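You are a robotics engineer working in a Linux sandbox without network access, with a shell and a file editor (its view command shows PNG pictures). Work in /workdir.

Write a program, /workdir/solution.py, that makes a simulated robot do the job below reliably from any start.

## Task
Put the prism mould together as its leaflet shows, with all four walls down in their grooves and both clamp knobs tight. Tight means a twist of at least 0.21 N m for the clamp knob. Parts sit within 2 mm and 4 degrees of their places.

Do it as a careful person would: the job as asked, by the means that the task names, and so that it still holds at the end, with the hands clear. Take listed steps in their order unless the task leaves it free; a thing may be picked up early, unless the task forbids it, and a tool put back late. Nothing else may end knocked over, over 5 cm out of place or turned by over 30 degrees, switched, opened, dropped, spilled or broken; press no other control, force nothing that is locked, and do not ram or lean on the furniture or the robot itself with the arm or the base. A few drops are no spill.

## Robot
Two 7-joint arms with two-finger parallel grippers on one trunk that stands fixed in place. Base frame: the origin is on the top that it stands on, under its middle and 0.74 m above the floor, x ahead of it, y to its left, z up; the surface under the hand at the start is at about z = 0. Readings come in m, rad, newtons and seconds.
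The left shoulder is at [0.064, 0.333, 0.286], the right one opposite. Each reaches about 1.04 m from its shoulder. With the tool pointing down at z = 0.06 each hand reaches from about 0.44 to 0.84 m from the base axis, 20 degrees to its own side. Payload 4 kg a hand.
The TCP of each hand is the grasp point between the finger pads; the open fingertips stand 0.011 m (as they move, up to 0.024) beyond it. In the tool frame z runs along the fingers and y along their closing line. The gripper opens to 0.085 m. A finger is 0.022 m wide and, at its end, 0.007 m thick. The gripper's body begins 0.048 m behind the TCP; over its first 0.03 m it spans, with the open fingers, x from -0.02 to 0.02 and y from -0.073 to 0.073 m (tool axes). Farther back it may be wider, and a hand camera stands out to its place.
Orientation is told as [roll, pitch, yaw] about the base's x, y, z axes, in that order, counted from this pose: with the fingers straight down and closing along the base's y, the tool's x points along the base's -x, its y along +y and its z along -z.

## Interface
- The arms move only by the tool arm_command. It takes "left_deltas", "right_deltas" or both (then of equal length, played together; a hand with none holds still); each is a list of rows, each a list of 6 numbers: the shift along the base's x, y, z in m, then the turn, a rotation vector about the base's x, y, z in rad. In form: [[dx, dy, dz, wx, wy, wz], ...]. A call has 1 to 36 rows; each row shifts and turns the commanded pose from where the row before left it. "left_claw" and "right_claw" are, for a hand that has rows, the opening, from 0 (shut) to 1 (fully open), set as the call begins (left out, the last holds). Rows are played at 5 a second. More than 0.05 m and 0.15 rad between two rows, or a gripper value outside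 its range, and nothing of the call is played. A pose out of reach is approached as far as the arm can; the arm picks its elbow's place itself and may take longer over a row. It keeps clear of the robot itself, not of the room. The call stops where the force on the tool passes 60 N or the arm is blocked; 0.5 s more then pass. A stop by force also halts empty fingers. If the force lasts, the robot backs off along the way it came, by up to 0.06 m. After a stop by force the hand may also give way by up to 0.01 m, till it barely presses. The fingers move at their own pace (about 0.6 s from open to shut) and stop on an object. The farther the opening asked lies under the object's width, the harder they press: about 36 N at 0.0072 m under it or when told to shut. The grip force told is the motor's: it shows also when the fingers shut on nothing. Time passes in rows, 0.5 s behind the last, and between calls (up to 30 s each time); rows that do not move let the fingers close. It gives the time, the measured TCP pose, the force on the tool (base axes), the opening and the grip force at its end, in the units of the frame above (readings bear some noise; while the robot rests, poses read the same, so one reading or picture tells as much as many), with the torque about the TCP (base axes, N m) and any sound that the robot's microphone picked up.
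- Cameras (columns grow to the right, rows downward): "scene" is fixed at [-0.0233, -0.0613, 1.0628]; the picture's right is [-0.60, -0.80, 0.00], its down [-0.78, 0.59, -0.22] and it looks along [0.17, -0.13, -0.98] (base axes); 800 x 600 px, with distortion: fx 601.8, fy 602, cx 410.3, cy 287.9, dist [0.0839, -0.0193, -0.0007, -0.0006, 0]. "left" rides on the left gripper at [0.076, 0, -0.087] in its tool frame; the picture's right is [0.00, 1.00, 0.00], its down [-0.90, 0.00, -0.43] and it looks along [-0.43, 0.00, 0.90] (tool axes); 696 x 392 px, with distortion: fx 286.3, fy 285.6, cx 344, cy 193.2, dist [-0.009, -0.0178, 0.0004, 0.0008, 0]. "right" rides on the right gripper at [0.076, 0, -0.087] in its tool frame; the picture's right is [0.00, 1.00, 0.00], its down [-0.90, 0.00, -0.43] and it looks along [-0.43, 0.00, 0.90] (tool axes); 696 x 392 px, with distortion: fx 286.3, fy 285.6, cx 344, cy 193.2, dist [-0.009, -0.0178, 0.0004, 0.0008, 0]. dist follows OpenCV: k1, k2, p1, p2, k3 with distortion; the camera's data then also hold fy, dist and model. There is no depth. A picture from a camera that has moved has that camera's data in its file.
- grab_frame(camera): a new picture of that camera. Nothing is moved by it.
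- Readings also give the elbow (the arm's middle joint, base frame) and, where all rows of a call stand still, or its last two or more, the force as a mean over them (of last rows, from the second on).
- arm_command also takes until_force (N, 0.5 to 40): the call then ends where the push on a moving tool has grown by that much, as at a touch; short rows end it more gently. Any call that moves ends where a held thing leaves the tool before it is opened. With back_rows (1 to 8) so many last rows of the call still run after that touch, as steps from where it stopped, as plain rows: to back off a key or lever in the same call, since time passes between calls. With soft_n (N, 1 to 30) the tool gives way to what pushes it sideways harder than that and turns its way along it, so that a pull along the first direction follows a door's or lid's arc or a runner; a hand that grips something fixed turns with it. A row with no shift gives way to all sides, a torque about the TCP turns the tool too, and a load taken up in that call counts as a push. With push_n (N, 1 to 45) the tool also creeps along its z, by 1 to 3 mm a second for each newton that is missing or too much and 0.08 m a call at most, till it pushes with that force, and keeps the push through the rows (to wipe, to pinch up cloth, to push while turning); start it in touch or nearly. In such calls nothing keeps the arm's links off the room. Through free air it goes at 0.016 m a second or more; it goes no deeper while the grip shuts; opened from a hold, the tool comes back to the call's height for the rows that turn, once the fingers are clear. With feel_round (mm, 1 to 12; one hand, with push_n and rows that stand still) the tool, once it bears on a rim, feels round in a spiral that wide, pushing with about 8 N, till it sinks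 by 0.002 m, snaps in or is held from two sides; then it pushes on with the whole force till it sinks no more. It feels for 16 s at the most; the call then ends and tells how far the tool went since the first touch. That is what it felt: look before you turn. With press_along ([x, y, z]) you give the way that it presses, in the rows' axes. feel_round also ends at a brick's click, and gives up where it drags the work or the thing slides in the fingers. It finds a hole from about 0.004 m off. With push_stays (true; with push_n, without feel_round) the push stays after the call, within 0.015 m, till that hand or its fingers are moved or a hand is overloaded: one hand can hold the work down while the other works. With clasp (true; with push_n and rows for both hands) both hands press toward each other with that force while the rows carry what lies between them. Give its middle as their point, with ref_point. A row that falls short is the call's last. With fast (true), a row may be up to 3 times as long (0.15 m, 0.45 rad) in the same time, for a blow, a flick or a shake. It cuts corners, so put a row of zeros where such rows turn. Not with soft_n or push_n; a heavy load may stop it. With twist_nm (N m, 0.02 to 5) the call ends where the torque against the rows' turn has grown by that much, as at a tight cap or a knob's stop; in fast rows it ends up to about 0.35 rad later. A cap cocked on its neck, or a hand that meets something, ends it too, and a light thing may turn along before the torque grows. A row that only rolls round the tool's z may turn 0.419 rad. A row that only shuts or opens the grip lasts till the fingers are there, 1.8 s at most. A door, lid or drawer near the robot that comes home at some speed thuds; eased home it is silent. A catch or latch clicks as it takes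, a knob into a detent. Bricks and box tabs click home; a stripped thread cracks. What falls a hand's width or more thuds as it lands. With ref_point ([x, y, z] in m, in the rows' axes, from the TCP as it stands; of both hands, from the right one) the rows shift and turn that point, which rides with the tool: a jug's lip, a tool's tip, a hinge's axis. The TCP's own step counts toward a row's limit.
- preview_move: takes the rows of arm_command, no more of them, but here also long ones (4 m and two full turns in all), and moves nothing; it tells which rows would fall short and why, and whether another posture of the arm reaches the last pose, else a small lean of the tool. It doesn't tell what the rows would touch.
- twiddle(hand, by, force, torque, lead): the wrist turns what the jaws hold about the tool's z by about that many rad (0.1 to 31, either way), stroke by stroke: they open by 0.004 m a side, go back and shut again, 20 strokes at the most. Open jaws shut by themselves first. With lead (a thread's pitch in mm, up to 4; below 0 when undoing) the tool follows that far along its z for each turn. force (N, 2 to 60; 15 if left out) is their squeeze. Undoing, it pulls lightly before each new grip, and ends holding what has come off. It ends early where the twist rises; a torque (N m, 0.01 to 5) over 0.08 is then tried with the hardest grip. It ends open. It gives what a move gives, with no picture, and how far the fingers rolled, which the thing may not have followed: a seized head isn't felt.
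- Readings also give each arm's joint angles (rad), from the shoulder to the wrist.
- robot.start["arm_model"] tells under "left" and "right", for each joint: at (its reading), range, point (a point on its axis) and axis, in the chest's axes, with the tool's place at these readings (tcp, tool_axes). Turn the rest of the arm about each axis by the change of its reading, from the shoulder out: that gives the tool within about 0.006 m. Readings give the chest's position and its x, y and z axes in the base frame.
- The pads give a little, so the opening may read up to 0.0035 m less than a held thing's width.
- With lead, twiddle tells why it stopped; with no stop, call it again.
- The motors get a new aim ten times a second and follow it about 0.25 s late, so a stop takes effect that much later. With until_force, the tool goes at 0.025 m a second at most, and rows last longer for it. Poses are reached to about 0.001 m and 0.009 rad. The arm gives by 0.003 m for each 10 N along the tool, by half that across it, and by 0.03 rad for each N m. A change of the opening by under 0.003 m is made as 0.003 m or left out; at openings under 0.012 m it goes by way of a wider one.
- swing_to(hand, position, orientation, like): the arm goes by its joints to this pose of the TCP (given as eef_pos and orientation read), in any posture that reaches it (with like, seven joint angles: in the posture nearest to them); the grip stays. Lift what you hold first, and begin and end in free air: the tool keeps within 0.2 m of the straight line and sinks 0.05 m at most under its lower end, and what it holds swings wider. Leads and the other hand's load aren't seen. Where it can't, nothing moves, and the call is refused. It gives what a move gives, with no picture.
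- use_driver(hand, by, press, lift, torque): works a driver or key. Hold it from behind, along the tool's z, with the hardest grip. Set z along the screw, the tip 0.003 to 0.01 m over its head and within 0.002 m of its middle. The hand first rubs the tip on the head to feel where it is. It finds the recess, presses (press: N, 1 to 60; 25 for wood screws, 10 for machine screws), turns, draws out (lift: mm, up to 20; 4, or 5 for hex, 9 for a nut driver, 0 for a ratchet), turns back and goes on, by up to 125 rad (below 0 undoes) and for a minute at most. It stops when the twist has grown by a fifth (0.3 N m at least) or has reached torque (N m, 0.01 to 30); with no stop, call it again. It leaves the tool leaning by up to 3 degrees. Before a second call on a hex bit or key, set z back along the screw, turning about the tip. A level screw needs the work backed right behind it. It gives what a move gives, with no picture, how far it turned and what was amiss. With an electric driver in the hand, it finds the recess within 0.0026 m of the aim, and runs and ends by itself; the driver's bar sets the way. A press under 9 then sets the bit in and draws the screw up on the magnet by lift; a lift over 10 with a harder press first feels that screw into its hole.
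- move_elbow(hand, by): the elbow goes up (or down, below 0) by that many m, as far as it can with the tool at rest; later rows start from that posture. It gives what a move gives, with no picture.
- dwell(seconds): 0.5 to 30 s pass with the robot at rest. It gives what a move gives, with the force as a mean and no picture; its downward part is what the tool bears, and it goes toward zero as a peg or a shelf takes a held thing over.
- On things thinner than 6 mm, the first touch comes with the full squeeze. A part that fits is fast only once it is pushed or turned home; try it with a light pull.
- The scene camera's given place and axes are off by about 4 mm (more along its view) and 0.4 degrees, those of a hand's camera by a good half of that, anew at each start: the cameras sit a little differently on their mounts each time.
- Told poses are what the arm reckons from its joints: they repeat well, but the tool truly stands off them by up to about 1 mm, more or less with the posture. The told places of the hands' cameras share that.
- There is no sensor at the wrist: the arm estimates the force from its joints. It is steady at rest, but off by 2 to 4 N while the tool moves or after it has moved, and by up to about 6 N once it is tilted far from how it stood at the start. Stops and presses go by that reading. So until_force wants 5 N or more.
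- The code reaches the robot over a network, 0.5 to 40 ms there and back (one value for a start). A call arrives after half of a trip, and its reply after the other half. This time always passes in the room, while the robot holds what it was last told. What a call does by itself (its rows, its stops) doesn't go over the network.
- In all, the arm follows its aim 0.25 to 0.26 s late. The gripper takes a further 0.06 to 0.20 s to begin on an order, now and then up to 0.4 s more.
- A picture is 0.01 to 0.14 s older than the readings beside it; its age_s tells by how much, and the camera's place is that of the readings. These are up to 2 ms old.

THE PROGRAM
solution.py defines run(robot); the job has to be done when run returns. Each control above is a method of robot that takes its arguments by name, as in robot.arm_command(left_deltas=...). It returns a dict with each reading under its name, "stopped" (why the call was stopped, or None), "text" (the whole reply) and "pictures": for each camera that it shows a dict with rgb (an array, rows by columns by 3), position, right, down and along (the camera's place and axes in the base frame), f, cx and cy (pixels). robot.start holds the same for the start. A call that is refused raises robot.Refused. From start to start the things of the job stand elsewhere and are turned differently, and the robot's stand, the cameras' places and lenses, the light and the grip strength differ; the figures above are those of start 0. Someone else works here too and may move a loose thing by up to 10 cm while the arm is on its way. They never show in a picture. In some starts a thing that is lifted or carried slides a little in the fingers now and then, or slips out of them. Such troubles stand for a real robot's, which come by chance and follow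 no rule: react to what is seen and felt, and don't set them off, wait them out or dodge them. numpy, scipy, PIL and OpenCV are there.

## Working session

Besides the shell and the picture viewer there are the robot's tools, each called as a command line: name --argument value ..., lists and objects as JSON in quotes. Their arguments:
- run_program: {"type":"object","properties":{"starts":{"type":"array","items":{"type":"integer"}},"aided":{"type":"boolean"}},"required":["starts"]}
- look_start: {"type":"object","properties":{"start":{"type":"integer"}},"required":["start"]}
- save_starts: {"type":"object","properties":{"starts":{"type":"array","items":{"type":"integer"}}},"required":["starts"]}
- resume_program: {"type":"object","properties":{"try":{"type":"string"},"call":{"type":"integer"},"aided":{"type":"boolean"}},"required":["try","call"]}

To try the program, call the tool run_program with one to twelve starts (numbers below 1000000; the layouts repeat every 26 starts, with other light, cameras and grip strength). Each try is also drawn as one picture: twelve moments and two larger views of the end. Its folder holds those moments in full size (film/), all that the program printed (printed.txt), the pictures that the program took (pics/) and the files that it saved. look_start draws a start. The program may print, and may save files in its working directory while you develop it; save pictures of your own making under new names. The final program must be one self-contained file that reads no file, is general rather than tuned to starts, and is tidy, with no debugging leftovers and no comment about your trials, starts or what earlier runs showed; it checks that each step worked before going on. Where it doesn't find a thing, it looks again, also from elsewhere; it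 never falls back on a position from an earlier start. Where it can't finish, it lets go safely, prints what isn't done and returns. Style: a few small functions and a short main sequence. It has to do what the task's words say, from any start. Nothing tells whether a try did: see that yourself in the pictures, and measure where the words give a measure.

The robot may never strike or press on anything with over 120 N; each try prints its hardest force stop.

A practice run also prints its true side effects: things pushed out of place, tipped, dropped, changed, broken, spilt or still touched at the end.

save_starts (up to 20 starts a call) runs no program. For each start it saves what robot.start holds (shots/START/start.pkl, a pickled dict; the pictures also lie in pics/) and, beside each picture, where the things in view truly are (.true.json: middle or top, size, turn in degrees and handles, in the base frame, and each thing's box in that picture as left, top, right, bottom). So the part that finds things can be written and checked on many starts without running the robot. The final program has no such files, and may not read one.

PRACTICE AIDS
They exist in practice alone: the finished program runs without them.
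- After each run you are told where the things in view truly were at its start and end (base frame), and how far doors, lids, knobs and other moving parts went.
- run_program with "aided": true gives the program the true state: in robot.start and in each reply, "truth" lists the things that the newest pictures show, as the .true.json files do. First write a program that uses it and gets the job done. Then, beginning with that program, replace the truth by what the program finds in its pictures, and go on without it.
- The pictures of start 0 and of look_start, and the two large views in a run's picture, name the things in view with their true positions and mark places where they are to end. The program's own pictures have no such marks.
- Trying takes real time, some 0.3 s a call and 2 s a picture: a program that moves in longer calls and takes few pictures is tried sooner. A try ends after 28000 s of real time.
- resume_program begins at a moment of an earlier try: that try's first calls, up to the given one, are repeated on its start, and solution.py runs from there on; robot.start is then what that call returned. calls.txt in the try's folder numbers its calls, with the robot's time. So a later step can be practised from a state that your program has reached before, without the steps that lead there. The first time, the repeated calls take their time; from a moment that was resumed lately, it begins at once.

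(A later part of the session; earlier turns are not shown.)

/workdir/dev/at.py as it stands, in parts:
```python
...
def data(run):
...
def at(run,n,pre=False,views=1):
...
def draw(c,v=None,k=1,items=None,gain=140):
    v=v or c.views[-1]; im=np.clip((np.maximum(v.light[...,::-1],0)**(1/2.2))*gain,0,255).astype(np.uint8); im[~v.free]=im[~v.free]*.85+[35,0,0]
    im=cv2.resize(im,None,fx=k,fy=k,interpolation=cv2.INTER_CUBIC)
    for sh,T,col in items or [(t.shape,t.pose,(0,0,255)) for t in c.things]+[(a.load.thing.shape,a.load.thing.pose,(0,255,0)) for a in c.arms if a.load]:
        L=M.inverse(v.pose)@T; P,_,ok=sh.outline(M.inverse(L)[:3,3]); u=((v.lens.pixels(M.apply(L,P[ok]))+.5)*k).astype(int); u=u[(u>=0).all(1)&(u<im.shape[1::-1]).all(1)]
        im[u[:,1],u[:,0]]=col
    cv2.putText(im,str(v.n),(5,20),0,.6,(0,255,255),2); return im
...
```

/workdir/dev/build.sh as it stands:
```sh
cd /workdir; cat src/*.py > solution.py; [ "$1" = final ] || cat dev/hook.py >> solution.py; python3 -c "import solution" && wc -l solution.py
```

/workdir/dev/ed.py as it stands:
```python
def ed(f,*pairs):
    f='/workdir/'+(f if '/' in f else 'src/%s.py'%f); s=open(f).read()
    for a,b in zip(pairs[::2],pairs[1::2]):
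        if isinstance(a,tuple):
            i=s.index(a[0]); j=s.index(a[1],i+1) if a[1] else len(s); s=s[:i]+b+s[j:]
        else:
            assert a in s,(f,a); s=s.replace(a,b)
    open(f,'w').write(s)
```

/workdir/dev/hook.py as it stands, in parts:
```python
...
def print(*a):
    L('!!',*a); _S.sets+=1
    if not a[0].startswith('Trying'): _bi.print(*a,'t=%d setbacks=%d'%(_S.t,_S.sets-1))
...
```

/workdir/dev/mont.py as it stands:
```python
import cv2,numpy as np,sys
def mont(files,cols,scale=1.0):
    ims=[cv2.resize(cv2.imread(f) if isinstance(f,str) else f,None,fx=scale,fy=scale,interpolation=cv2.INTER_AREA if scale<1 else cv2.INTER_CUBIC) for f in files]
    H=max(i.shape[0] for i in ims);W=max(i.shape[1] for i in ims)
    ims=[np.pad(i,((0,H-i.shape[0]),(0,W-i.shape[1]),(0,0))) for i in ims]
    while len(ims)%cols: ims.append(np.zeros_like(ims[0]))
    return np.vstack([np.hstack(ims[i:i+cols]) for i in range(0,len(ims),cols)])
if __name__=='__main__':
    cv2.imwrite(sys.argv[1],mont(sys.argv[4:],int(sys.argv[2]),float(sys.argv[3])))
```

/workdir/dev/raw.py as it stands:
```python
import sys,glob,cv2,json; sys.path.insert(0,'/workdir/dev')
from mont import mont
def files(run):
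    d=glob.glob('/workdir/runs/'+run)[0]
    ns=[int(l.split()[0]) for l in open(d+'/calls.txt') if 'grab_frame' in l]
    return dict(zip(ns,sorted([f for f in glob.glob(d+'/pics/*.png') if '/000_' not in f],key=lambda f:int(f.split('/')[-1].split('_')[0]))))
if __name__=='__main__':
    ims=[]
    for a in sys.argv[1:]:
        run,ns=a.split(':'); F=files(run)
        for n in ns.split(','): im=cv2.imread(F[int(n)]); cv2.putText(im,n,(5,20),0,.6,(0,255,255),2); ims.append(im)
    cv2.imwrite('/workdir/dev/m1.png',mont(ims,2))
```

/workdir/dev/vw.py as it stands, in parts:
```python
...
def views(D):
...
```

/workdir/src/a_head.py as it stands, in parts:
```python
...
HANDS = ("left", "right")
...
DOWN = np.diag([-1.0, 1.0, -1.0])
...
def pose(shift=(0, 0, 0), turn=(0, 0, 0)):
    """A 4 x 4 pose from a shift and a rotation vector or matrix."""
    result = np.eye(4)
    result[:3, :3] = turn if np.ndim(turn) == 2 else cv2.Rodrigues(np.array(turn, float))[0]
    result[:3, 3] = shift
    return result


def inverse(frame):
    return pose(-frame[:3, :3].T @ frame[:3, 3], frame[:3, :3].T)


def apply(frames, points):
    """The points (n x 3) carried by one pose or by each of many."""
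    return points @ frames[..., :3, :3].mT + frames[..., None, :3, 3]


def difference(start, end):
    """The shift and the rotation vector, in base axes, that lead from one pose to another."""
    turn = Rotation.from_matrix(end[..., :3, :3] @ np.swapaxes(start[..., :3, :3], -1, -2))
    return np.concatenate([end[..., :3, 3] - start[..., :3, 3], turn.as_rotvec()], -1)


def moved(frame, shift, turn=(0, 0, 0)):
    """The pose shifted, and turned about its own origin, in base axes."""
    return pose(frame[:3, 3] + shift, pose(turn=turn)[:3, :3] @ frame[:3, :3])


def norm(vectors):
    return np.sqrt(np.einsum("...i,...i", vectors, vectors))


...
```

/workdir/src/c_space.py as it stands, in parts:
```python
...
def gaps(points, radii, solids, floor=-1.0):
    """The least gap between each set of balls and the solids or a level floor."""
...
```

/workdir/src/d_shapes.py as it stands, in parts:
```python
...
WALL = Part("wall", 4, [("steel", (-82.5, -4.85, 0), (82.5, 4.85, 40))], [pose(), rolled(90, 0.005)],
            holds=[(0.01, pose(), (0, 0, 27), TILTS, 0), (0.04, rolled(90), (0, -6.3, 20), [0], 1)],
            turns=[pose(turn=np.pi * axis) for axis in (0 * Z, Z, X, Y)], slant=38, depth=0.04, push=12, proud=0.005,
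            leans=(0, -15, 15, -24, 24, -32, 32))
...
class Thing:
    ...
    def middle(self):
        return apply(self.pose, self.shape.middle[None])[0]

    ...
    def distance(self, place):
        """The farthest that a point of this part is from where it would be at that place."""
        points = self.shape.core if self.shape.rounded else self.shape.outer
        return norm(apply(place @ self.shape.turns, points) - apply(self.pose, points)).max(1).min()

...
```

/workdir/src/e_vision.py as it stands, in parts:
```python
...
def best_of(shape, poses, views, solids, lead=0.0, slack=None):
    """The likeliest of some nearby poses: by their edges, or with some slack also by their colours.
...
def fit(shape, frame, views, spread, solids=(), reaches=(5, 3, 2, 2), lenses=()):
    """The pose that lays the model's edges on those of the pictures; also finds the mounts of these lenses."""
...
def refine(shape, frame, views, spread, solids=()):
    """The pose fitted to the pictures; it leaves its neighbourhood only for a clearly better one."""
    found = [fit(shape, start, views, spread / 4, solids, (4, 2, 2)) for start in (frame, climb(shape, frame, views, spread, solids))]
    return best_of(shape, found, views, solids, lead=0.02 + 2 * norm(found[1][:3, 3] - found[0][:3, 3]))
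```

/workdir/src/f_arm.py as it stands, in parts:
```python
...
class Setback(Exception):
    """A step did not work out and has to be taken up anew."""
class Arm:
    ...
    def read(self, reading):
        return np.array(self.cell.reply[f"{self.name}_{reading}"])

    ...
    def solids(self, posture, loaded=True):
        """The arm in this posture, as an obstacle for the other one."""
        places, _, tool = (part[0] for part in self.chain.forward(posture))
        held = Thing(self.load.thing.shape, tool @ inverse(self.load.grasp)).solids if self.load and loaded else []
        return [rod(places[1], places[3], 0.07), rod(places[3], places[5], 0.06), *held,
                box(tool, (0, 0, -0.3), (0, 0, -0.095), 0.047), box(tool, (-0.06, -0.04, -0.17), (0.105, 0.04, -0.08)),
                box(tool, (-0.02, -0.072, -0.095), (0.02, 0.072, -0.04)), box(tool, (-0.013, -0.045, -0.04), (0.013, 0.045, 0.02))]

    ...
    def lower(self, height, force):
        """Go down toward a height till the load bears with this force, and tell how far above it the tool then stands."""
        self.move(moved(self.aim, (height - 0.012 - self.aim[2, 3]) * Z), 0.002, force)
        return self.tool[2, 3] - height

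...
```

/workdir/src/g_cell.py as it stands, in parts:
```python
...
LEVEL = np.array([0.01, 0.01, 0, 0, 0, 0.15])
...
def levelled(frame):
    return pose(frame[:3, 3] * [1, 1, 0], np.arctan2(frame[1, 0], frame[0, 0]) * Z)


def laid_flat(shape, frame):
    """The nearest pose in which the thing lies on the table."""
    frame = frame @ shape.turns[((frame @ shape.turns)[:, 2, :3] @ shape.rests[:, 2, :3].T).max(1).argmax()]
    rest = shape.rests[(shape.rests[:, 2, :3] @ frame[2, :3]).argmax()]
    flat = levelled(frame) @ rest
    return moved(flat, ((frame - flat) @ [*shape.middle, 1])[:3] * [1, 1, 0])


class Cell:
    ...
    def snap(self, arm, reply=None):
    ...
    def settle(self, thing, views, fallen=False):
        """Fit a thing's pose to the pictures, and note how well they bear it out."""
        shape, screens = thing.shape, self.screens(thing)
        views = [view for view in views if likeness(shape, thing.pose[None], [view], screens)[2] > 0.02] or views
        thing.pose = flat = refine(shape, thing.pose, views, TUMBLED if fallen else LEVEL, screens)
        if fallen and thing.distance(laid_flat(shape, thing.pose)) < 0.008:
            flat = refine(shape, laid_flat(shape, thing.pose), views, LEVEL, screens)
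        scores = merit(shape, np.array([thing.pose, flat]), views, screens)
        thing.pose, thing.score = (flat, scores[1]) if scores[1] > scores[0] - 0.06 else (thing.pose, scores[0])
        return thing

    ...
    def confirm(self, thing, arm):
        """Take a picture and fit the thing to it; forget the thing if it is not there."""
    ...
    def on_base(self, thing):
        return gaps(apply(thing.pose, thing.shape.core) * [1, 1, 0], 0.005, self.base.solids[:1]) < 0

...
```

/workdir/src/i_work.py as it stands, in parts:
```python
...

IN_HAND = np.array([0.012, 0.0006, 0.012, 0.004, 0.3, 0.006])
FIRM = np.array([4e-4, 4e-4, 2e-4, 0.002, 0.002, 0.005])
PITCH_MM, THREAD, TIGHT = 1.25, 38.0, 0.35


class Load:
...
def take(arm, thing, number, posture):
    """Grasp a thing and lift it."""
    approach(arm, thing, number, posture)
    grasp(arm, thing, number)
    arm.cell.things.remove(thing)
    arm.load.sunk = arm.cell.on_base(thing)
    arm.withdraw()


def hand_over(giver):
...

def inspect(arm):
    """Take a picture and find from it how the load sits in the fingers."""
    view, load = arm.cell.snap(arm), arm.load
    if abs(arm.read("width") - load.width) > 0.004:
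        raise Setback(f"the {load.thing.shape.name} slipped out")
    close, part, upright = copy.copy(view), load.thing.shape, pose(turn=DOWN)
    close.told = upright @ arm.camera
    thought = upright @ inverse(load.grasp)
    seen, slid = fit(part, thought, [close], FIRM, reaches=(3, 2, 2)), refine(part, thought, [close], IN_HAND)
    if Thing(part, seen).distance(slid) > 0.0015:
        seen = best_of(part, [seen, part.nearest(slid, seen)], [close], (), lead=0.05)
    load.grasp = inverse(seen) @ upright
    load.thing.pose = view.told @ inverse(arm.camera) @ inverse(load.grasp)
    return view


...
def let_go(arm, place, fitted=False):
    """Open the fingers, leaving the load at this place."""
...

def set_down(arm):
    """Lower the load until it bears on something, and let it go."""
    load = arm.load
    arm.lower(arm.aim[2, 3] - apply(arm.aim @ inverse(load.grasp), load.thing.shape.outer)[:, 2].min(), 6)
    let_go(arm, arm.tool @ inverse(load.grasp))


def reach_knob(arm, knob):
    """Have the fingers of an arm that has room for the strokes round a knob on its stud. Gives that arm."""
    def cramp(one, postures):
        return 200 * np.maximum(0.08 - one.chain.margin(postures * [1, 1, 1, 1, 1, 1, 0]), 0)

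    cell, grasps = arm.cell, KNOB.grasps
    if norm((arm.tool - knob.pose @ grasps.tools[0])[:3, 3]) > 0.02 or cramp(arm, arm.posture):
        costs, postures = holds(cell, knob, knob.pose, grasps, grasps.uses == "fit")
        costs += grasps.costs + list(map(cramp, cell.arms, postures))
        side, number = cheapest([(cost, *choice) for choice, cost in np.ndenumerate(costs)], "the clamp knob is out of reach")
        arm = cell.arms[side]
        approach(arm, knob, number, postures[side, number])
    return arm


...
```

View /workdir/dev/m1.png

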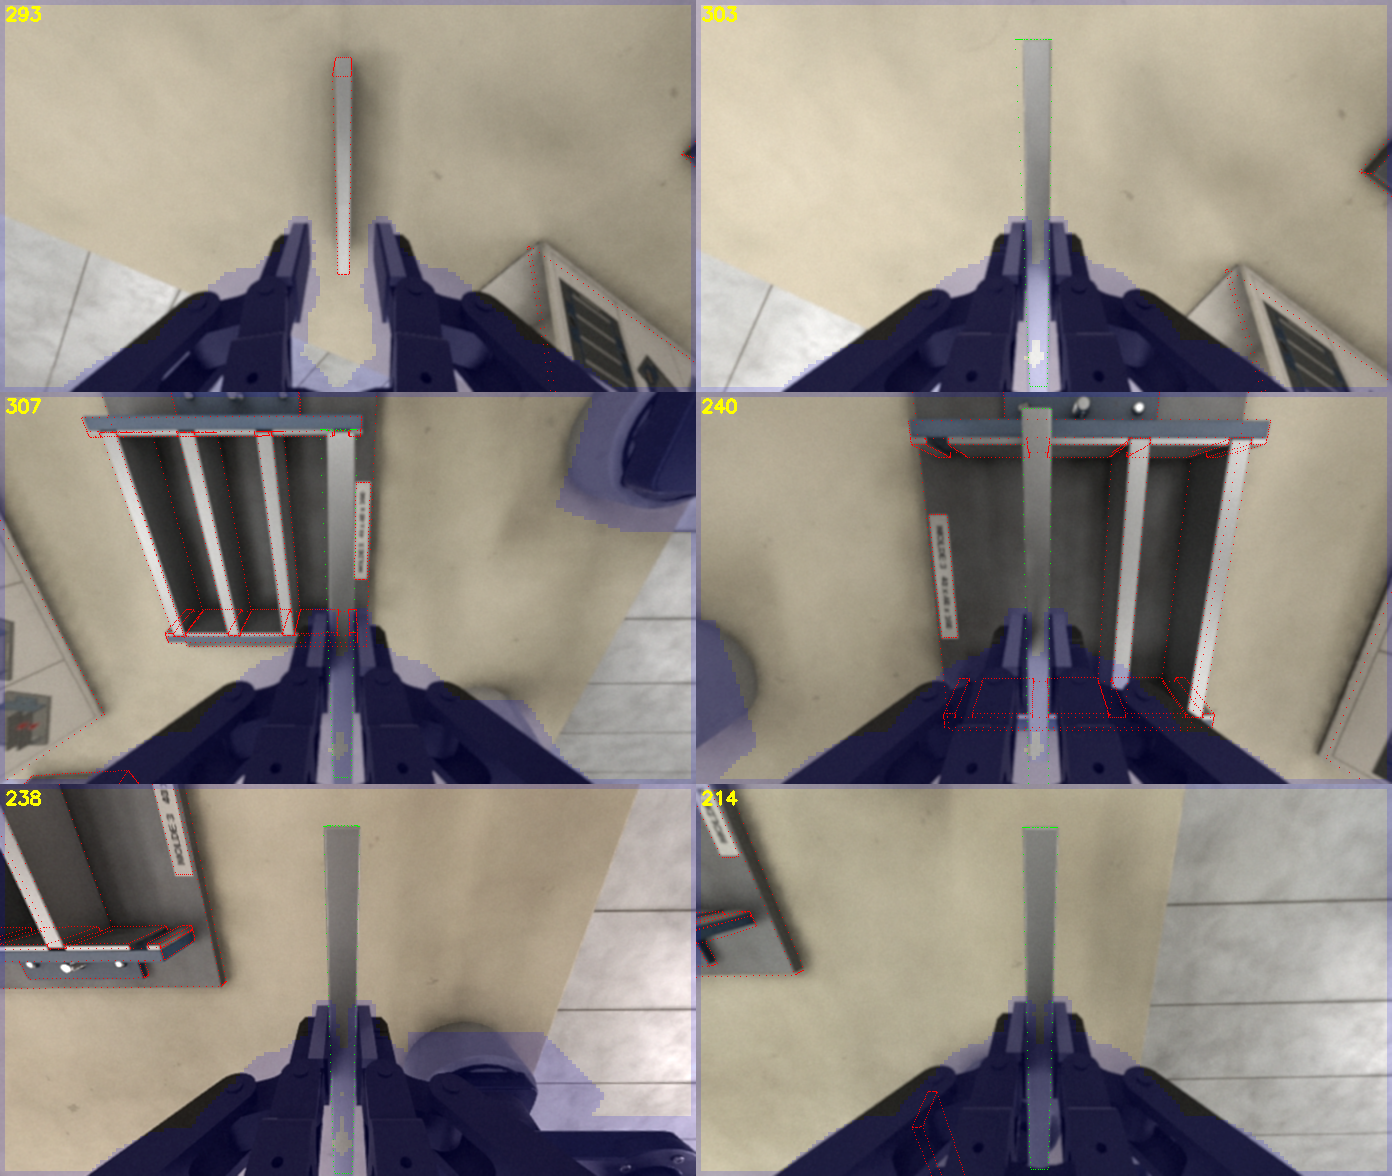

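```bash
cd /workdir/dev && cat > t35.py <<'EOF'
"true in-hand changes between inspects (tool frame), before any failed insertion"
from at import *
import os
NM={'end plate':'plate','wall':'wall','clamp knob':'clamp'}
tot={}
for d in sorted(glob.glob('/workdir/runs/0[12]*')):
    run=os.path.basename(d)
    if run[:3] not in sys.argv[1:] or not os.path.exists(d+'/state.pkl') or not os.path.exists(d+'/rec.pkl'): continue
    calls,ref,S,F=data(run); first=None
    for l in open(d+'/log.txt'):
        w=l.split()
        if not w or not w[0].isdigit(): continue
        n=int(w[0])
        if 'confirm' in l: tn=n
        if w[2]=='width':
            k=max(k for k in range(n+1) if calls[k][0]=='arm_command' and any('claw' in q for q in calls[k][1])); ld=[(i,a['load']) for i,a in enumerate(S[n]['arms']) if a['load']][0]; h=HANDS[ld[0]]; name=ld[1][0][0]
            tool=lambda r:pose(r[h+'_eef_pos'],Rotation.from_euler('xyz',r[h+'_orientation']).as_matrix()@DOWN)
            near=lambda n,T:min([t for t in calls[n][2]['truth'] if NM[name] in t['name']],key=lambda t:norm(T[:3,3]-t['centre']),default=None)
            T=tool(calls[k][2]); t=near(tn,T); first=t and apply(inverse(T),np.array([t['centre']]))[0]; G0=ld[1][1]['grasp']; tot[name]=tot.get(name,0)+1; shown=0
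        if '!!' in l or 'let go' in l: first=None
        if w[2]=='inspect' and first is not None and n in S:
            T=tool(calls[n-1][2]); t=near(n,T)
            if t is None or not S[n]['arms'][ld[0]]['load']: continue
            ch=(apply(inverse(T),np.array([t['centre']]))[0]-first)*1000; P=T@inverse(G0); G=S[n]['arms'][ld[0]]['load'][1]['grasp']; e=difference(inverse(G0),inverse(G))*1000
            dt=t.get('tilt',0)-np.degrees(np.arccos(min(1,abs(P[2,2]))))
            if (norm(ch)>2.2 or abs(dt)>1.5 or norm(e[:3])>2) and not shown: shown=1; print(run,n,name[:5],'true',ch.round(1),'tilt %.1f'%dt,'est',e.round(1))
print(tot)
EOF
OMP_NUM_THREADS=1 python3 t35.py 019 020 021 022 025
```

```text
020_start2 112 end p true [0.6 0.3 5.1] tilt 0.9 est [ -1.5   0.6   2.3  -1.7 -44.    1.9]
020_start20 189 wall true [1.  0.4 5.5] tilt -0.4 est [  8.4   0.3  -1.2   2.9 -75.9  -4.8]
020_start20 457 clamp true [-0.4 -0.  -0.1] tilt -0.1 est [  8.3   0.4   5.8   7.  196.2 -10.7]
020_start20 509 clamp true [-0.3 -1.   4.4] tilt -0.1 est [-0.4 -0.2  4.6  0.3 -4.9 -0.1]
020_start58 272 clamp true [-0.3  0.4  0.6] tilt -0.1 est [  1.2   0.5   3.2 -13.6  27.5  15.6]
020_start9 279 wall true [-0.7  0.9 -0.2] tilt 0.0 est [ 2.6  0.1  1.3 -0.1 43.8 -0. ]
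020_start9 345 clamp true [ 0.2  0.3 -0.2] tilt -0.2 est [ -11.     0.4    1.2   -1.1 -182.2    8. ]
022_start107 110 end p true [-0.4  1.   2.6] tilt 0.5 est [  0.2   0.3   1.5   0.4 -80.8   0.5]
022_start108 115 end p true [ 1.1 -0.8  5.8] tilt 0.6 est [ 1.   0.1  5.6 -0.1 -5.1  3.4]
022_start108 143 wall true [ 2.9 -0.9  7.4] tilt -0.2 est [ 1.8  0.4  5.9  0.5 13.3 -0.2]
022_start108 352 wall true [-0.5  0.3  4. ] tilt 0.9 est [-0.5 -0.6 -0.2  0.1 -1.5 -2.8]
022_start108 465 clamp true [ 0.9 -0.5  4.6] tilt -0.2 est [ -0.3   0.    5.3  -2.4 370.2   3.8]
022_start108 488 clamp true [-0.2 -1.1 -0. ] tilt 2.8 est [ -0.2  -0.1  -0.4  -0.  -57.    0.2]
022_start110 152 wall true [0.2 1.  4.3] tilt -0.5 est [ 1.6  0.6  1.9 -0.8 14.8  5.4]
022_start110 313 clamp true [-0.4  0.1  0.1] tilt -0.1 est [   0.2    0.3    2.1 -248.1   68.9 -238.1]
022_start111 312 clamp true [-0.1  0.6  2.8] tilt 1.8 est [ -0.8   0.2   3.3   0.1 -33.7  -0.2]
022_start116 175 wall true [ 0.4  0.3 -0.4] tilt -0.1 est [ 1.3 -0.1 -2.1 -0.1  4.8 -1.1]
022_start116 508 clamp true [1.2 1.3 0.5] tilt -0.4 est [ -1.2  -0.    1.7  -1.3 -11.8  -1.7]
022_start117 113 end p true [ 3.9 -0.1 15.3] tilt 0.9 est [  -1.8    0.4   13.6   -0.1 -114.     1.2]
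022_start117 188 wall true [ 0.8 -1.1  3.8] tilt -0.1 est [ 0.2  0.  -0.2 -0.2 -1.   3.3]
022_start117 425 clamp true [-1.1  0.4  1.9] tilt 0.8 est [ -1.4   0.5   3.5 -83.5 -21.8  36.1]
022_start120 185 wall true [-0.2 -0.2  5.1] tilt -0.2 est [ 0.9 -0.   3.2  0.6 15.8  0.8]
022_start120 255 wall true [ 2.6  0.3 14.7] tilt 0.9 est [ -1.1   0.3   5.7   1.1 -63.5   1.1]
022_start120 397 clamp true [ 0.7 -2.  -0.6] tilt -0.0 est [ 0.9 -0.5  0.1 -0.2 -0.3  1.5]
022_start122 142 wall true [ 5.2  0.2 20.8] tilt -0.1 est [  -1.9    0.1   12.9    1.2 -133.1   -0.7]
022_start122 314 wall true [ 0.7  0.1 -0.5] tilt 162.2 est [ 0.1  0.1 -0.1  0.1  0.2  0.1]
022_start122 359 clamp true [ 1.1 -1.   0.3] tilt 0.8 est [  0.1  -0.    2.4 264.6  70.7 266.1]
022_start122 421 clamp true [1.7 0.3 2.1] tilt 1.9 est [-0.2 -0.5 -0.2 -0.1  0.5  1.4]
022_start128 217 wall true [ 1.7 -0.   2.2] tilt -0.1 est [1.  0.3 5.  0.3 6.1 0.6]
022_start128 280 wall true [-0.4 -0.3  0.4] tilt -0.0 est [ 2.3 -0.5  6.2 -0.8 52.2 -0.8]
022_start128 416 wall true [ 0.1 -0.  -0.4] tilt -0.2 est [ 0.5 -0.4  2.4 -0.5  9.5 -3.2]
022_start128 535 wall true [-0.4  0.2  0.4] tilt -0.2 est [ -1.8   0.1   1.6  -0.1 -14.6   0.8]
025_start132 92 end p true [1.3 0.3 5.6] tilt 0.7 est [ 0.5 -0.3  5.1  1.2  2.3 -4.5]
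025_start132 152 wall true [ 1.1 -0.1  5.8] tilt 0.8 est [ 1.6  0.1  5.8 -1.3  5.4 -2.9]
025_start132 212 wall true [ 1.  -0.6  2.9] tilt -0.2 est [-0.   0.1  0.   0.4 -0.   0.2]
025_start132 265 wall true [0.8 0.2 5. ] tilt -0.2 est [ 0.5 -0.6  0.   0.4 -0.5 -5.5]
025_start132 298 clamp true [-0.8 -0.1  3.7] tilt 4.8 est [ -2.4  -0.7   5.1  -0.  -80.9   0.5]
025_start132 373 clamp true [-0.1 -0.8  2.3] tilt -0.2 est [-0.1 -0.5  2.  -0.6 -0.7  0.2]
025_start135 273 clamp true [-0.7  0.3 -0.6] tilt -0.1 est [  -0.7    0.8    2.  -173.5   54.7 -168.5]
025_start138 233 wall true [-0.6  0.2 -0.6] tilt 12.5 est [ -15.7   -0.     1.1   -1.2 -146.9   -0.5]
025_start138 303 wall true [ 0.3 -0.1 -0.3] tilt -10.6 est [ 3.5  0.1  2.   0.3 54.6 -0.6]
025_start138 384 clamp true [0.5 1.3 0.2] tilt -0.1 est [  -0.     0.5    2.5 -274.5   69.9 -247.7]
025_start138 457 clamp true [-0.2  0.3  1.9] tilt 2.8 est [ -1.8   0.1   2.4   0.5 -43.   -1.8]
025_start139 238 wall true [ 0.3  0.9 -0.4] tilt -0.1 est [ 2.   0.   2.4 -0.8 41.4 -1.5]
025_start139 327 clamp true [ 0.2 -2.8 -0.1] tilt -0.1 est [ 0.  -0.1 -0.  -0.   0.1  0.2]
025_start139 448 clamp true [ 0.7 -1.9  1.1] tilt -0.7 est [ -0.6  -0.7  -0.4 309.4  43.6 189.4]
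025_start144 270 clamp true [0.8 0.7 0.1] tilt -0.2 est [ 0.1  0.1  2.7 64.4 71.3 58.5]
025_start147 282 clamp true [-0.3  0.1  0.8] tilt -0.1 est [  -0.4   -0.4    3.6 -256.5   76.6 -262.4]
025_start148 343 clamp true [ 2.4  2.  -0.5] tilt -0.2 est [-0.4  0.  -0.3  0.4  0.7 -4. ]
025_start152 258 wall true [-0.4 -2.7  0.7] tilt 0.1 est [-0.1 -0.4 -0.   0.4  0.8 -4.7]
025_start153 274 clamp true [-0.2  0.4 -0. ] tilt -0.2 est [ -0.3   0.1   3.6 269.1  79.5 269.9]
025_start154 214 wall true [ 0.2 -0.2  0.1] tilt -0.0 est [ 1.4 -0.2  2.1 -0.6 36.   0.2]
025_start154 360 clamp true [-0.4 -0.4  0.2] tilt -0.0 est [  -3.3   -0.1   11.3 -236.7 -185.1 -263.7]
025_start155 85 end p true [ 2.9 -0.6 14.7] tilt -0.1 est [ 2.9 -0.1 14.3  1.6 -1.  -0.4]
025_start155 142 end p true [0.9 0.6 4.7] tilt 0.9 est [1.2 0.6 4.7 1.5 5.  0.9]
025_start155 341 clamp true [-0.5  1.9  0.4] tilt 2.9 est [ -1.2   0.2   3.    0.3 -63.1  -2.5]
{'end plate': 60, 'wall': 121, 'clamp knob': 109}
```

```bash
cd /workdir/dev && cat > p4.py <<'EOF'
from ed import ed
ed('i_work', ('IN_HAND =','PITCH_MM'),'''FIRM = np.array([4e-4, 4e-4, 2e-4, 0.002, 0.002, 0.005])
SLID = np.array([0.001, 6e-4, 0.04, 0.004, 0.004, 0.006])
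PIVOTED = np.array([0.012, 6e-4, 0.012, 0.004, 0.3, 0.006])
''',
('def inspect','def put'),'''def seen_grasp(arm, view):
    """The grasp as a picture shows it: as it was, unless the load has clearly slid down or turned between the pads."""
    close, part, up = copy.copy(view), arm.load.thing.shape, arm.tool[2, :3]
    upright = pose(turn=np.arctan2(-up[0], up[2]) * Y)
    close.told, thought = upright @ arm.camera, upright @ inverse(arm.load.grasp)
    seen = fit(part, thought, [close], FIRM, reaches=(3, 2, 2))
    for spread, lead in (SLID, 0.03), (PIVOTED, 0.05 if part.rounded else 0.12):
        seen = best_of(part, [seen, refine(part, seen, [close], spread)], [close], (), lead)
    spin = difference(seen, thought)[3:] @ seen[:3, 2] if part.rounded else 0
    return inverse(seen @ pose(turn=spin * Z)) @ upright


def inspect(arm):
    """Take a picture and find from it how the load sits in the fingers."""
    view, load = arm.cell.snap(arm), arm.load
    if abs(arm.read("width") - load.width) > 0.004:
        raise Setback(f"the {load.thing.shape.name} slipped out")
    load.grasp = seen_grasp(arm, view)
    load.thing.pose = view.told @ inverse(arm.camera) @ inverse(load.grasp)
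    return view


''')
EOF
python3 p4.py && sh build.sh && cat > t36.py <<'EOF'
"replay of the in-hand estimates with the present code"
from at import *
import os
NM={'end plate':'plate','wall':'wall','clamp knob':'clamp'}
E={}
for d in sorted(glob.glob('/workdir/runs/0[12]*')):
    run=os.path.basename(d)
    if run[:3] not in sys.argv[1:] or not os.path.exists(d+'/state.pkl') or not os.path.exists(d+'/rec.pkl'): continue
    calls,ref,S,F=data(run); G=None
    for l in open(d+'/log.txt'):
        w=l.split()
        if not w or not w[0].isdigit(): continue
        n=int(w[0])
        if w[2]=='width': ld=[(i,a['load']) for i,a in enumerate(S[n]['arms']) if a['load']][0]; G=G0=ld[1][1]['grasp']; name=ld[1][0][0]; shown=0
        if '!!' in l or 'let go' in l: G=None
        if w[2]=='inspect' and G is not None and n in S:
            c=at(run,n,pre=True); a=c.arm
            if not a.load: continue
            a.load.grasp=G; G=seen_grasp(a,c.views[-1]); P=a.tool@inverse(G); m=apply(P,a.load.thing.shape.middle[None])[0]
            t=min([t for t in c.truth if NM[name] in t['name']],key=lambda t:norm(m-t['centre']),default=None)
            if t is None: continue
            e=(m-t['centre'])*1000; tt=t.get('tilt',0); dt=min(tt,180-tt)-np.degrees(np.arccos(min(1,abs(P[2,2])))); E.setdefault(name,[]).append([*e,dt])
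            if (norm(e)>2.8 or abs(dt)>1.5) and not shown: shown=1; print(run,n,name[:5],'err',e.round(1),'tilt %.1f'%dt,'est',(difference(inverse(G0),inverse(G))*1000).round(1),flush=True)
for k,v in E.items(): print(k,len(v),np.percentile(np.abs(v),90,axis=0))
EOF
export OMP_NUM_THREADS=1; (python3 t36.py 020 022 > o0.txt 2>&1 & python3 t36.py 025 > o1.txt 2>&1; wait); cat o0.txt o1.txt
```

```text
1609 solution.py
020_start9 279 wall err [ 0.4 -1.6 -1.4] tilt -2.5 est [ 2.5 -0.   1.1  1.1 43.8  0.5]
022_start107 151 end p err [-48.5  16.1   4.7] tilt -75.9 est [-0.4 -0.4  0.8  0.4  1.  -4.7]
022_start108 352 wall err [ 1.1 -3.8  1.5] tilt 0.9 est [-0.5 -0.6 -0.2  0.  -1.5 -2.8]
022_start110 313 clamp err [-1.1 -2.4 -1.8] tilt -4.1 est [  0.    1.1   2.5 -18.5  65.   18.5]
022_start117 361 clamp err [-0.3 -0.5 -1.3] tilt -2.4 est [ 0.4  0.1  0.7  4.7 46.1 -7. ]
022_start117 387 clamp err [ 0.7 -1.7 -2.3] tilt -0.3 est [-0.1 -0.2  1.8  1.1  8.3 -0. ]
022_start122 142 wall err [-0.4 -0.2  3.2] tilt -0.1 est [ 4.2 -0.  17.6  2.1 -0.7  3.4]
022_start122 325 wall err [-0.1  0.9 -7.4] tilt -72.6 est [ 4.2  0.2 11.7 -1.3  0.1  1.9]
022_start128 210 wall err [-1.6  1.9 -2.7] tilt -0.2 est [0.4 0.2 3.1 0.  0.7 3.8]
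022_start128 280 wall err [  0.2   0.  -13.4] tilt -2.4 est [ 2.1 -0.1 13.9 -1.2 41.6 -3.5]
022_start128 416 wall err [-0.9 -2.2 -3.7] tilt -0.2 est [ 0.5 -0.6  3.1 -0.5 -0.2 -1.1]
022_start128 535 wall err [ 1.4  2.4 -3.2] tilt -0.2 est [-1.2 -0.1  4.2  3.6 -0.2  0.5]
end plate 102 [0.98 0.96 0.85 0.38]
wall 195 [0.94 1.23 2.54 0.65]
clamp knob 129 [1.06 1.09 1.25 0.71]
025_start132 152 wall err [-0.2 -0.1  3.2] tilt 0.8 est [ 1.   0.   2.6 -0.2  0.3 -2.3]
025_start132 269 wall err [-0.6 -0.1  3.2] tilt -0.2 est [ 1.4 -0.8  3.  -0.5 -0.6 -3.4]
025_start135 269 clamp err [ 0.5 -0.  -2.9] tilt -3.7 est [-0.4  1.1  1.6 -8.6 64.2  8.4]
025_start138 233 wall err [-0.6  2.4 11.3] tilt 11.5 est [  6.    0.1   5.3  -1.5 -92.4  -4. ]
025_start138 303 wall err [-0.9  0.7  1. ] tilt -4.9 est [  -1.3    0.7    8.5   -1.9 -101.4    0.1]
025_start139 242 wall err [ 0.2 -5.3 -3.5] tilt 0.9 est [ 6.9 -0.1  3.7 -0.8 78.3  1.1]
025_start144 270 clamp err [ 0.2  3.5 -1.2] tilt -4.1 est [ 0.2  0.2  2.6  5.5 73.4 -5.4]
025_start147 282 clamp err [-3.4 -0.1 -2.2] tilt -4.2 est [-0.4  0.1  3.7  1.4 72.  -1.4]
025_start153 274 clamp err [ 4.5 -0.4 -2.7] tilt -4.8 est [ -0.4   0.7   3.9 -15.9  79.5  16.1]
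025_start155 303 wall err [12.8 -2.7 43.2] tilt -56.3 est [ -5.7   0.  -39.3   0.3   0.   -2.2]
025_start155 341 clamp err [1.1 0.8 0.7] tilt 2.8 est [-0.3  0.2 -0.2  1.5  0.1 -2.3]
end plate 74 [0.68 0.74 0.55 0.35]
wall 163 [0.71 0.89 1.28 0.41]
clamp knob 132 [0.98 0.85 1.09 0.77]
```

```bash
cd /workdir/dev && ./lg 025_start155 262 330 | cut -c1-175; cat > t37.py <<'EOF'
from at import *
ims=[]
for a in sys.argv[1:]:
    run,n0,n=a.split(':'); G=[x['load'][1]['grasp'] for x in data(run)[2][int(n0)]['arms'] if x['load']][0]
    c=at(run,int(n),pre=True); a=c.arm; v=c.views[-1]; P=v.told@inverse(a.camera)@inverse(G)
    im=draw(c,k=3,items=[(a.load.thing.shape,P,(0,255,0))]); ims.append(im[:750,900:1180]); print(a.name,a.lens.mount_error*1000,G[:3,3],a.lens.focal)
cv2.imwrite('m1.png',np.hstack(ims))
EOF
python3 t37.py 025_start139:235:238 025_start139:235:242 022_start128:277:280 025_start154:211:214 025_start138:270:273
```

```text
263 509 inspect [-0.49 0.12 -0.01 1.1 0.79 1.45] 0.0101 wall at [238.5 458.3 107.4] yaw 105.4 tilt 0.1 | err [0.5 0.3 0.4] yaw -74.0 tilt 0
264 511 swing_to ['heard: thud', 'stopped (left hand): the held thing left the tool; the commanded pose is now the measured one']
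264 511 !! Trying again: the left arm did not get there: stopped (left hand): the held thing left the tool; the commanded pose is now the measured one.
265 512 detect ['wall'] 0 cpu 0.0
269 515 detect ['wall'] 1 cpu 0.5
269 515 take left wall [286.37 425.93 5. ] grasp 316 tilt 0 [-0.48 0.54 0. 2.48 -0.01 0.12 -1.01]
274 521 confirm 0.89 wall at [286.5 425.9 5. ] yaw -94.2 tilt 90.0 | err [-0.5 -0.1 -0. ] yaw -94.0 tilt 90
278 527 confirm 0.87 wall at [286.9 425.9 5. ] yaw -94.1 tilt 90.0 | err [-0.1 -0.1 -0. ] yaw -94.0 tilt 90
281 533 width 0.0401 29.2
284 535 inspect [-0.08 0.23 0.08 -0.02 0.06 -2.02] 0.0401 wall at [287.3 425.5 93. ] yaw -94.0 tilt 89.9 | err [0.3 -0.5 0. ] yaw -94.0 tilt 90
292 561 inspect [-0.01 -0.15 -0.02 0.02 -0.22 0.68] 0.0401 wall at [424.3 -92.9 191.9] yaw -89.3 tilt 16.7 | err [-0.7 -0.9 -0.1] yaw -89.0 tilt 17
303 581 inspect [-0.75 0.23 -0.09 0.58 1.29 0.71] 0.0101 wall at [423.7 -91.9 190.8] yaw 90.7 tilt 16.8 | err [-0.3 0.1 0.8] yaw -89.0 tilt 17
306 586 inspect [0.81 -0. -0.02 0.02 21.96 0.12] 0.0101 wall at [229.8 79.5 152.8] yaw 89.9 tilt 1.4 | err [-0.2 -0.5 1.8] yaw -90.0 tilt 2
310 592 inspect [0.03 -0.09 -0.02 0.35 0.17 0.11] 0.0101 wall at [230.4 79.4 77.7] yaw 90.0 tilt 0.2 | err [-0.6 -0.6 1.7] yaw -90.0 tilt 1
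310 592 base 0.45 base at [305.3 79.8 5.2] yaw -89.9 tilt 0.0 | err [0.3 -0.2 -8.8] yaw -90.0 tilt 0
314 613 touch [-0.06 0.05 13.46 5.76 -0.63 1.45] [-0.9 0.1 1.2]
314 613 inserted [-0.06 0.05 1.46 5.76 -0.63 1.45] [-0.9 0.1 1.2]
314 613 let go [230.31 79.75 10. ] [-0.06 0.05 1.46 5.76 -0.63 1.45]
318 620 take left clamp knob [177.57 -322.37 12.85] grasp 13 tilt 25 [1.37 0.85 -0. 1.65 -0.14 0.2 0.2 ]
325 640 confirm 0.79 clamp knob at [176.5 -322. 12.8] yaw -173.1 tilt 81.0 | err [-1.5 0. 0.8] yaw -153.0 tilt 81
330 648 confirm 0.79 clamp knob at [176.4 -321.9 12.8] yaw -173.2 tilt 81.0 | err [-1.6 0.1 0.8] yaw -153.0 tilt 81
left [ 1.01  0.21 -1.34 -1.69 -1.77 -1.31] [-0.    0.    0.04] [286.3 285.6]
left [ 1.01  0.21 -1.34 -1.69 -1.77 -1.31] [-0.    0.    0.04] [286.3 285.6]
left [ 0.76  0.85 -1.34  0.38 -2.66 -1.44] [-0.   -0.    0.04] [286.3 285.6]
left [ 0.43  1.58 -4.24 -3.09  0.84 -0.09] [-0.   -0.    0.04] [286.3 285.6]
right [ 2.02 -1.01 -0.83  2.23  0.   -0.66] [-0.01 -0.    0.04] [286.3 285.6]
```

View /workdir/dev/m1.png

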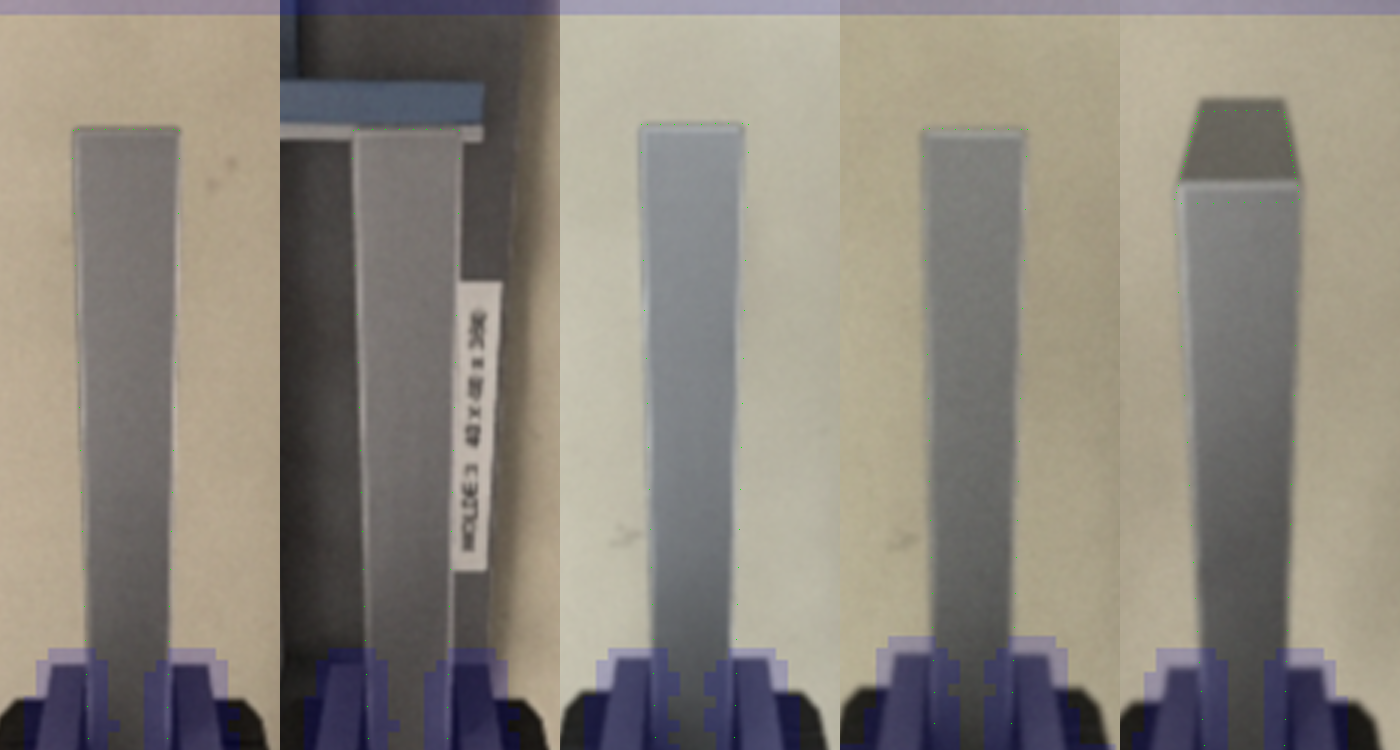

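```bash
cd /workdir/dev && cat > p5.py <<'EOF'
from ed import ed
ed('i_work', '(PIVOTED, 0.05 if part.rounded else 0.12)','(PIVOTED, 0.25 if part is WALL and arm.load.use == "fit" else 0.08)',
'''    arm.load.sunk = arm.cell.on_base(thing)
''','''    arm.load.sunk = arm.cell.on_base(thing)
    if thing.tumbled and arm.load.use == "fit":
        arm.load.use = "move"
''',
('def set_down','def reach_knob'),'''def set_down(arm):
    """Lower the load until it bears on something, and let it go."""
    part, held = arm.load.thing.shape, inverse(arm.load.grasp)
    on_table = arm.lower(arm.aim[2, 3] - apply(arm.aim @ held, part.outer)[:, 2].min(), 6) < 0.02
    let_go(arm, laid_flat(part, arm.tool @ held) if on_table else arm.tool @ held)


''')
ed('g_cell', ('        if fallen and thing.distance(laid_flat','        scores = merit'),'''        if fallen:
            lying = laid_flat(shape, thing.pose)
            if thing.distance(lying) < (0.04 if gaps(apply(lying, shape.core), 0, self.solids(thing)) > 0 else 0.008):
                flat = refine(shape, lying, views, LEVEL, screens)
''')
EOF
python3 p5.py && sh build.sh && cat > t38.py <<'EOF'
"replay of confirms with the present code"
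from at import *
import os
NM={'end plate':'plate','wall':'wall','clamp knob':'clamp'}; N=0
for d in sorted(glob.glob('/workdir/runs/0[123]*')):
    run=os.path.basename(d)
    if run[:3] not in sys.argv[1:] or not os.path.exists(d+'/state.pkl') or not os.path.exists(d+'/rec.pkl'): continue
    calls,ref,S,F=data(run)
    for l in open(d+'/log.txt'):
        w=l.split()
        if not w or not w[0].isdigit(): continue
        n=int(w[0])
        if w[2]=='take': at0=np.array(l.split('[')[1].split(']')[0].split(),float)/1000
        if 'let go' in l: at0=None
        if (w[2]=='confirm' or 'not where it was' in l) and at0 is not None:
            c=at(run,n,pre=True,views=0); th=min(c.things,key=lambda t:norm(t.middle-at0))
            if not (th.tumbled or th.shape.rounded): continue
            c=at(run,n,pre=True,views=5); th=min(c.things,key=lambda t:norm(t.middle-at0)); c.snap=lambda a:c.views[-1]; N+=1
            try: c.confirm(th,c.arm); r=''
            except Setback: r='LOST'
            t=min([t for t in c.truth if NM[th.shape.name] in t['name']],key=lambda t:norm(th.middle-t['centre']),default=None)
            if t is None: continue
            e=(th.middle-t['centre'])*1000; tt=t.get('tilt',0); dt=min(tt,180-tt)-np.degrees(np.arccos(min(1,abs(th.pose[2,2]))))
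            old=np.array(l.split('err [')[1].split(']')[0].split(),float) if 'err [' in l else np.zeros(3)
            if norm(e)>2.8 or abs(dt)>2.5 or r or norm(old)>2.8: print(run,n,th.shape.name[:5],len(c.views),'%.2f'%th.score,'err',e.round(1),'tilt %.1f of %d'%(dt,tt),r,'old',old,flush=True)
print(N)
EOF
export OMP_NUM_THREADS=1; (python3 t38.py 022 > o0.txt 2>&1 & python3 t38.py 025 > o1.txt 2>&1; wait); cat o0.txt o1.txt
```

```text
1613 solution.py
022_start105 286 wall 2 0.78 err [7.1 6.6 3.8] tilt -2.7 of 0  old [-2.7 -3.   5.4]
022_start105 291 wall 3 0.81 err [-0.9 -2.2  2.8] tilt -3.4 of 0  old [-0.9 -2.2  2.8]
022_start111 179 wall 2 0.80 err [ 9.2  3.3 -1.4] tilt -7.7 of 0  old [-0.7  0.  -0. ]
022_start117 227 wall 2 0.79 err [-2.1  1.5  1.4] tilt -7.9 of 0  old [-2.   1.4  2.3]
022_start117 231 wall 3 0.66 err [ -0.3   0.2 -10. ] tilt -0.0 of 0  old [-0.8 -1.2  0.2]
128
025_start135 259 clamp 2 0.75 err [ 0.  -0.7 -3.9] tilt -5.0 of 81  old [-0.3  0.6  0.8]
025_start135 325 clamp 2 0.78 err [-0.9 -1.  -3.9] tilt -4.9 of 81  old [-1.  -1.  -4.1]
025_start135 362 clamp 2 0.74 err [ 0.1 -0.5  0.8] tilt -0.0 of 81  old [ 1.1 -0.  -3.8]
025_start138 208 wall 1 0.25 err [  0.5 -37.5  40.9] tilt -2.9 of 0 LOST old [0. 0. 0.]
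025_start138 213 wall 2 0.69 err [ 0.6  1.  21.6] tilt 8.7 of 15  old [ 1.3  3.3 20.7]
025_start138 217 wall 3 0.66 err [ 0.  5. 18.] tilt 13.1 of 15  old [-0.2  2.2 20.4]
025_start138 223 wall 4 0.62 err [-0.7  0.5 19.7] tilt 10.4 of 15  old [-0.7  0.5 19.7]
025_start138 227 wall 5 0.63 err [-0.8  1.1 20.1] tilt 13.0 of 15  old [-1.2 -4.7 18.4]
025_start138 293 wall 2 0.76 err [-0.2  0.  -0. ] tilt 0.0 of 0  old [ 1.9  1.1 12.3]
025_start138 297 wall 3 0.81 err [-0.5  0.5 -0. ] tilt -0.0 of 0  old [1.3 1.  9.6]
025_start139 307 clamp 3 0.75 err [-0.2 -1.1  0.8] tilt -0.0 of 81  old [-1.7 -0.5 -4.9]
025_start139 403 clamp 2 0.72 err [ 0.6 -1.7  0.8] tilt -0.0 of 81  old [-1.1 -2.1 -4.8]
025_start154 349 clamp 3 0.79 err [-1.2  0.1 -3.2] tilt -4.3 of 81  old [ 0.1 -0.4  0.8]
025_start154 370 clamp 1 0.18 err [ 2.5  5.  19. ] tilt 81.0 of 81 LOST old [0. 0. 0.]
025_start154 439 clamp 1 0.53 err [2.8 1.  6.4] tilt -4.6 of 81  old [2.8 1.  6.4]
135
```

```bash
cd /workdir/dev && cat > t39.py <<'EOF'
from at import *
ims=[]
for a in sys.argv[1:]:
    run,ns=a.split(':')
    for n in ns.split(','):
        c=at(run,int(n)); im=draw(c,k=3); k=im.copy(); m=cv2.dilate(np.uint8((im==(0,0,255)).all(-1)),np.ones((2,2)))>0; k[m]=(0,0,255); ims.append(k[350:950,830:1250])
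cv2.imwrite('m1.png',mont(ims,4))
EOF
python3 t39.py 025_start135:321,325,259 025_start154:439
```

```text
(no output)
```

View /workdir/dev/m1.png

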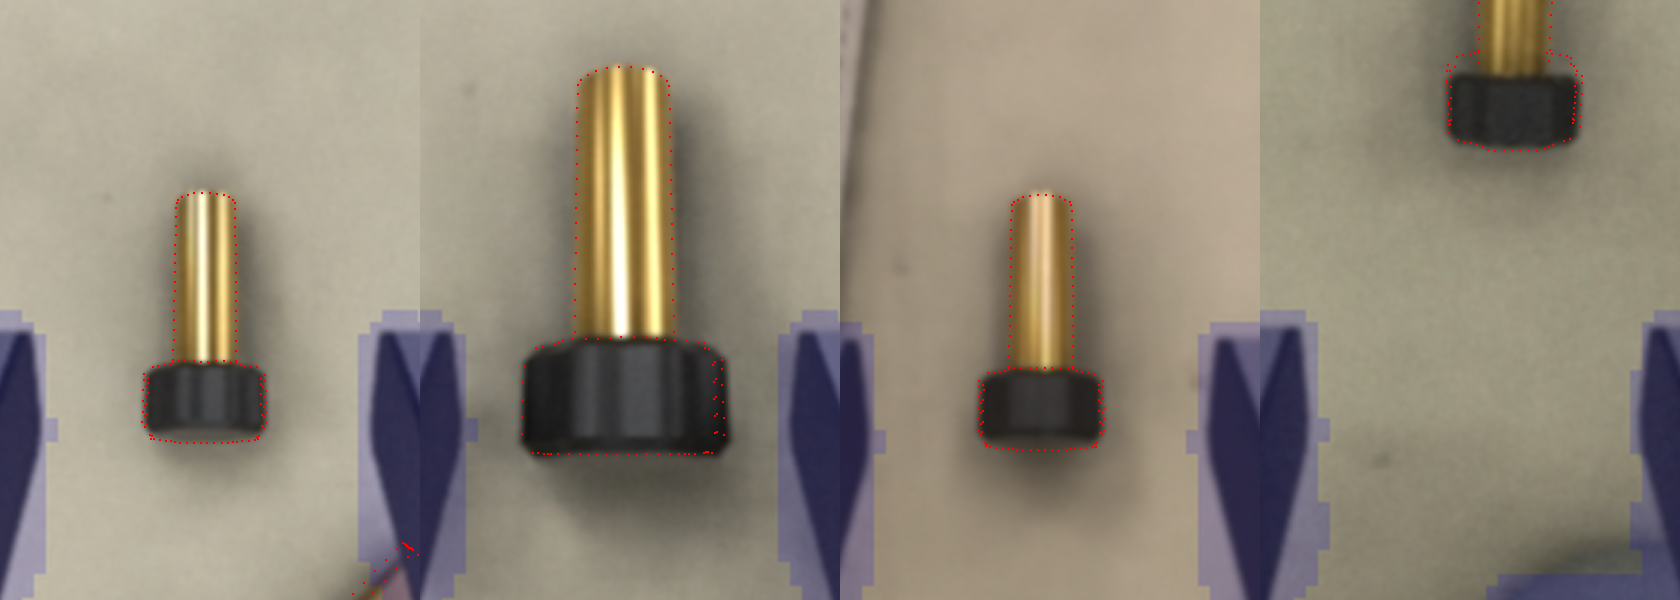

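```bash
cd /workdir/dev && cat > p6.py <<'EOF'
from ed import ed
ed('g_cell', ('    frame = frame @ shape.turns[((frame','    return moved(flat'),'''    ups = shape.rests[:3, 2, :3]
    frame = frame @ shape.turns[((frame @ shape.turns)[:, 2, :3] @ ups.T).max(1).argmax()]
    flat = levelled(frame) @ shape.rests[(ups @ frame[2, :3]).argmax()]
''')
ed('d_shapes','`rests` are the poses in which the thing can lie on a level top.','`rests` are the poses in which the thing can lie on a level top: upright, on its side, overturned, then propped up.')
EOF
python3 p6.py && sh build.sh; export OMP_NUM_THREADS=1; python3 t38.py 025
```

```text
1613 solution.py
025_start135 259 clamp 2 0.75 err [ 0.  -0.7 -3.9] tilt -5.0 of 81  old [-0.3  0.6  0.8]
025_start135 325 clamp 2 0.78 err [-0.9 -1.  -3.9] tilt -4.9 of 81  old [-1.  -1.  -4.1]
025_start135 362 clamp 2 0.74 err [ 0.1 -0.5  0.8] tilt -0.0 of 81  old [ 1.1 -0.  -3.8]
025_start138 208 wall 1 0.25 err [  0.5 -37.5  40.9] tilt -2.9 of 0 LOST old [0. 0. 0.]
025_start138 213 wall 2 0.69 err [ 0.6  1.  21.6] tilt 8.7 of 15  old [ 1.3  3.3 20.7]
025_start138 217 wall 3 0.66 err [ 0.  5. 18.] tilt 13.1 of 15  old [-0.2  2.2 20.4]
025_start138 223 wall 4 0.62 err [-0.7  0.5 19.7] tilt 10.4 of 15  old [-0.7  0.5 19.7]
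025_start138 227 wall 5 0.63 err [-0.8  1.1 20.1] tilt 13.0 of 15  old [-1.2 -4.7 18.4]
025_start138 293 wall 2 0.76 err [-0.2  0.  -0. ] tilt 0.0 of 0  old [ 1.9  1.1 12.3]
025_start138 297 wall 3 0.81 err [-0.5  0.5 -0. ] tilt -0.0 of 0  old [1.3 1.  9.6]
025_start139 307 clamp 3 0.75 err [-0.2 -1.1  0.8] tilt -0.0 of 81  old [-1.7 -0.5 -4.9]
025_start139 403 clamp 2 0.72 err [ 0.6 -1.7  0.8] tilt -0.0 of 81  old [-1.1 -2.1 -4.8]
025_start154 349 clamp 3 0.79 err [-1.2  0.1 -3.2] tilt -4.3 of 81  old [ 0.1 -0.4  0.8]
025_start154 370 clamp 1 0.18 err [ 2.5  5.  19. ] tilt 81.0 of 81 LOST old [0. 0. 0.]
025_start154 439 clamp 1 0.71 err [-0.  -0.3  0.8] tilt 0.1 of 81  old [2.8 1.  6.4]
135
```

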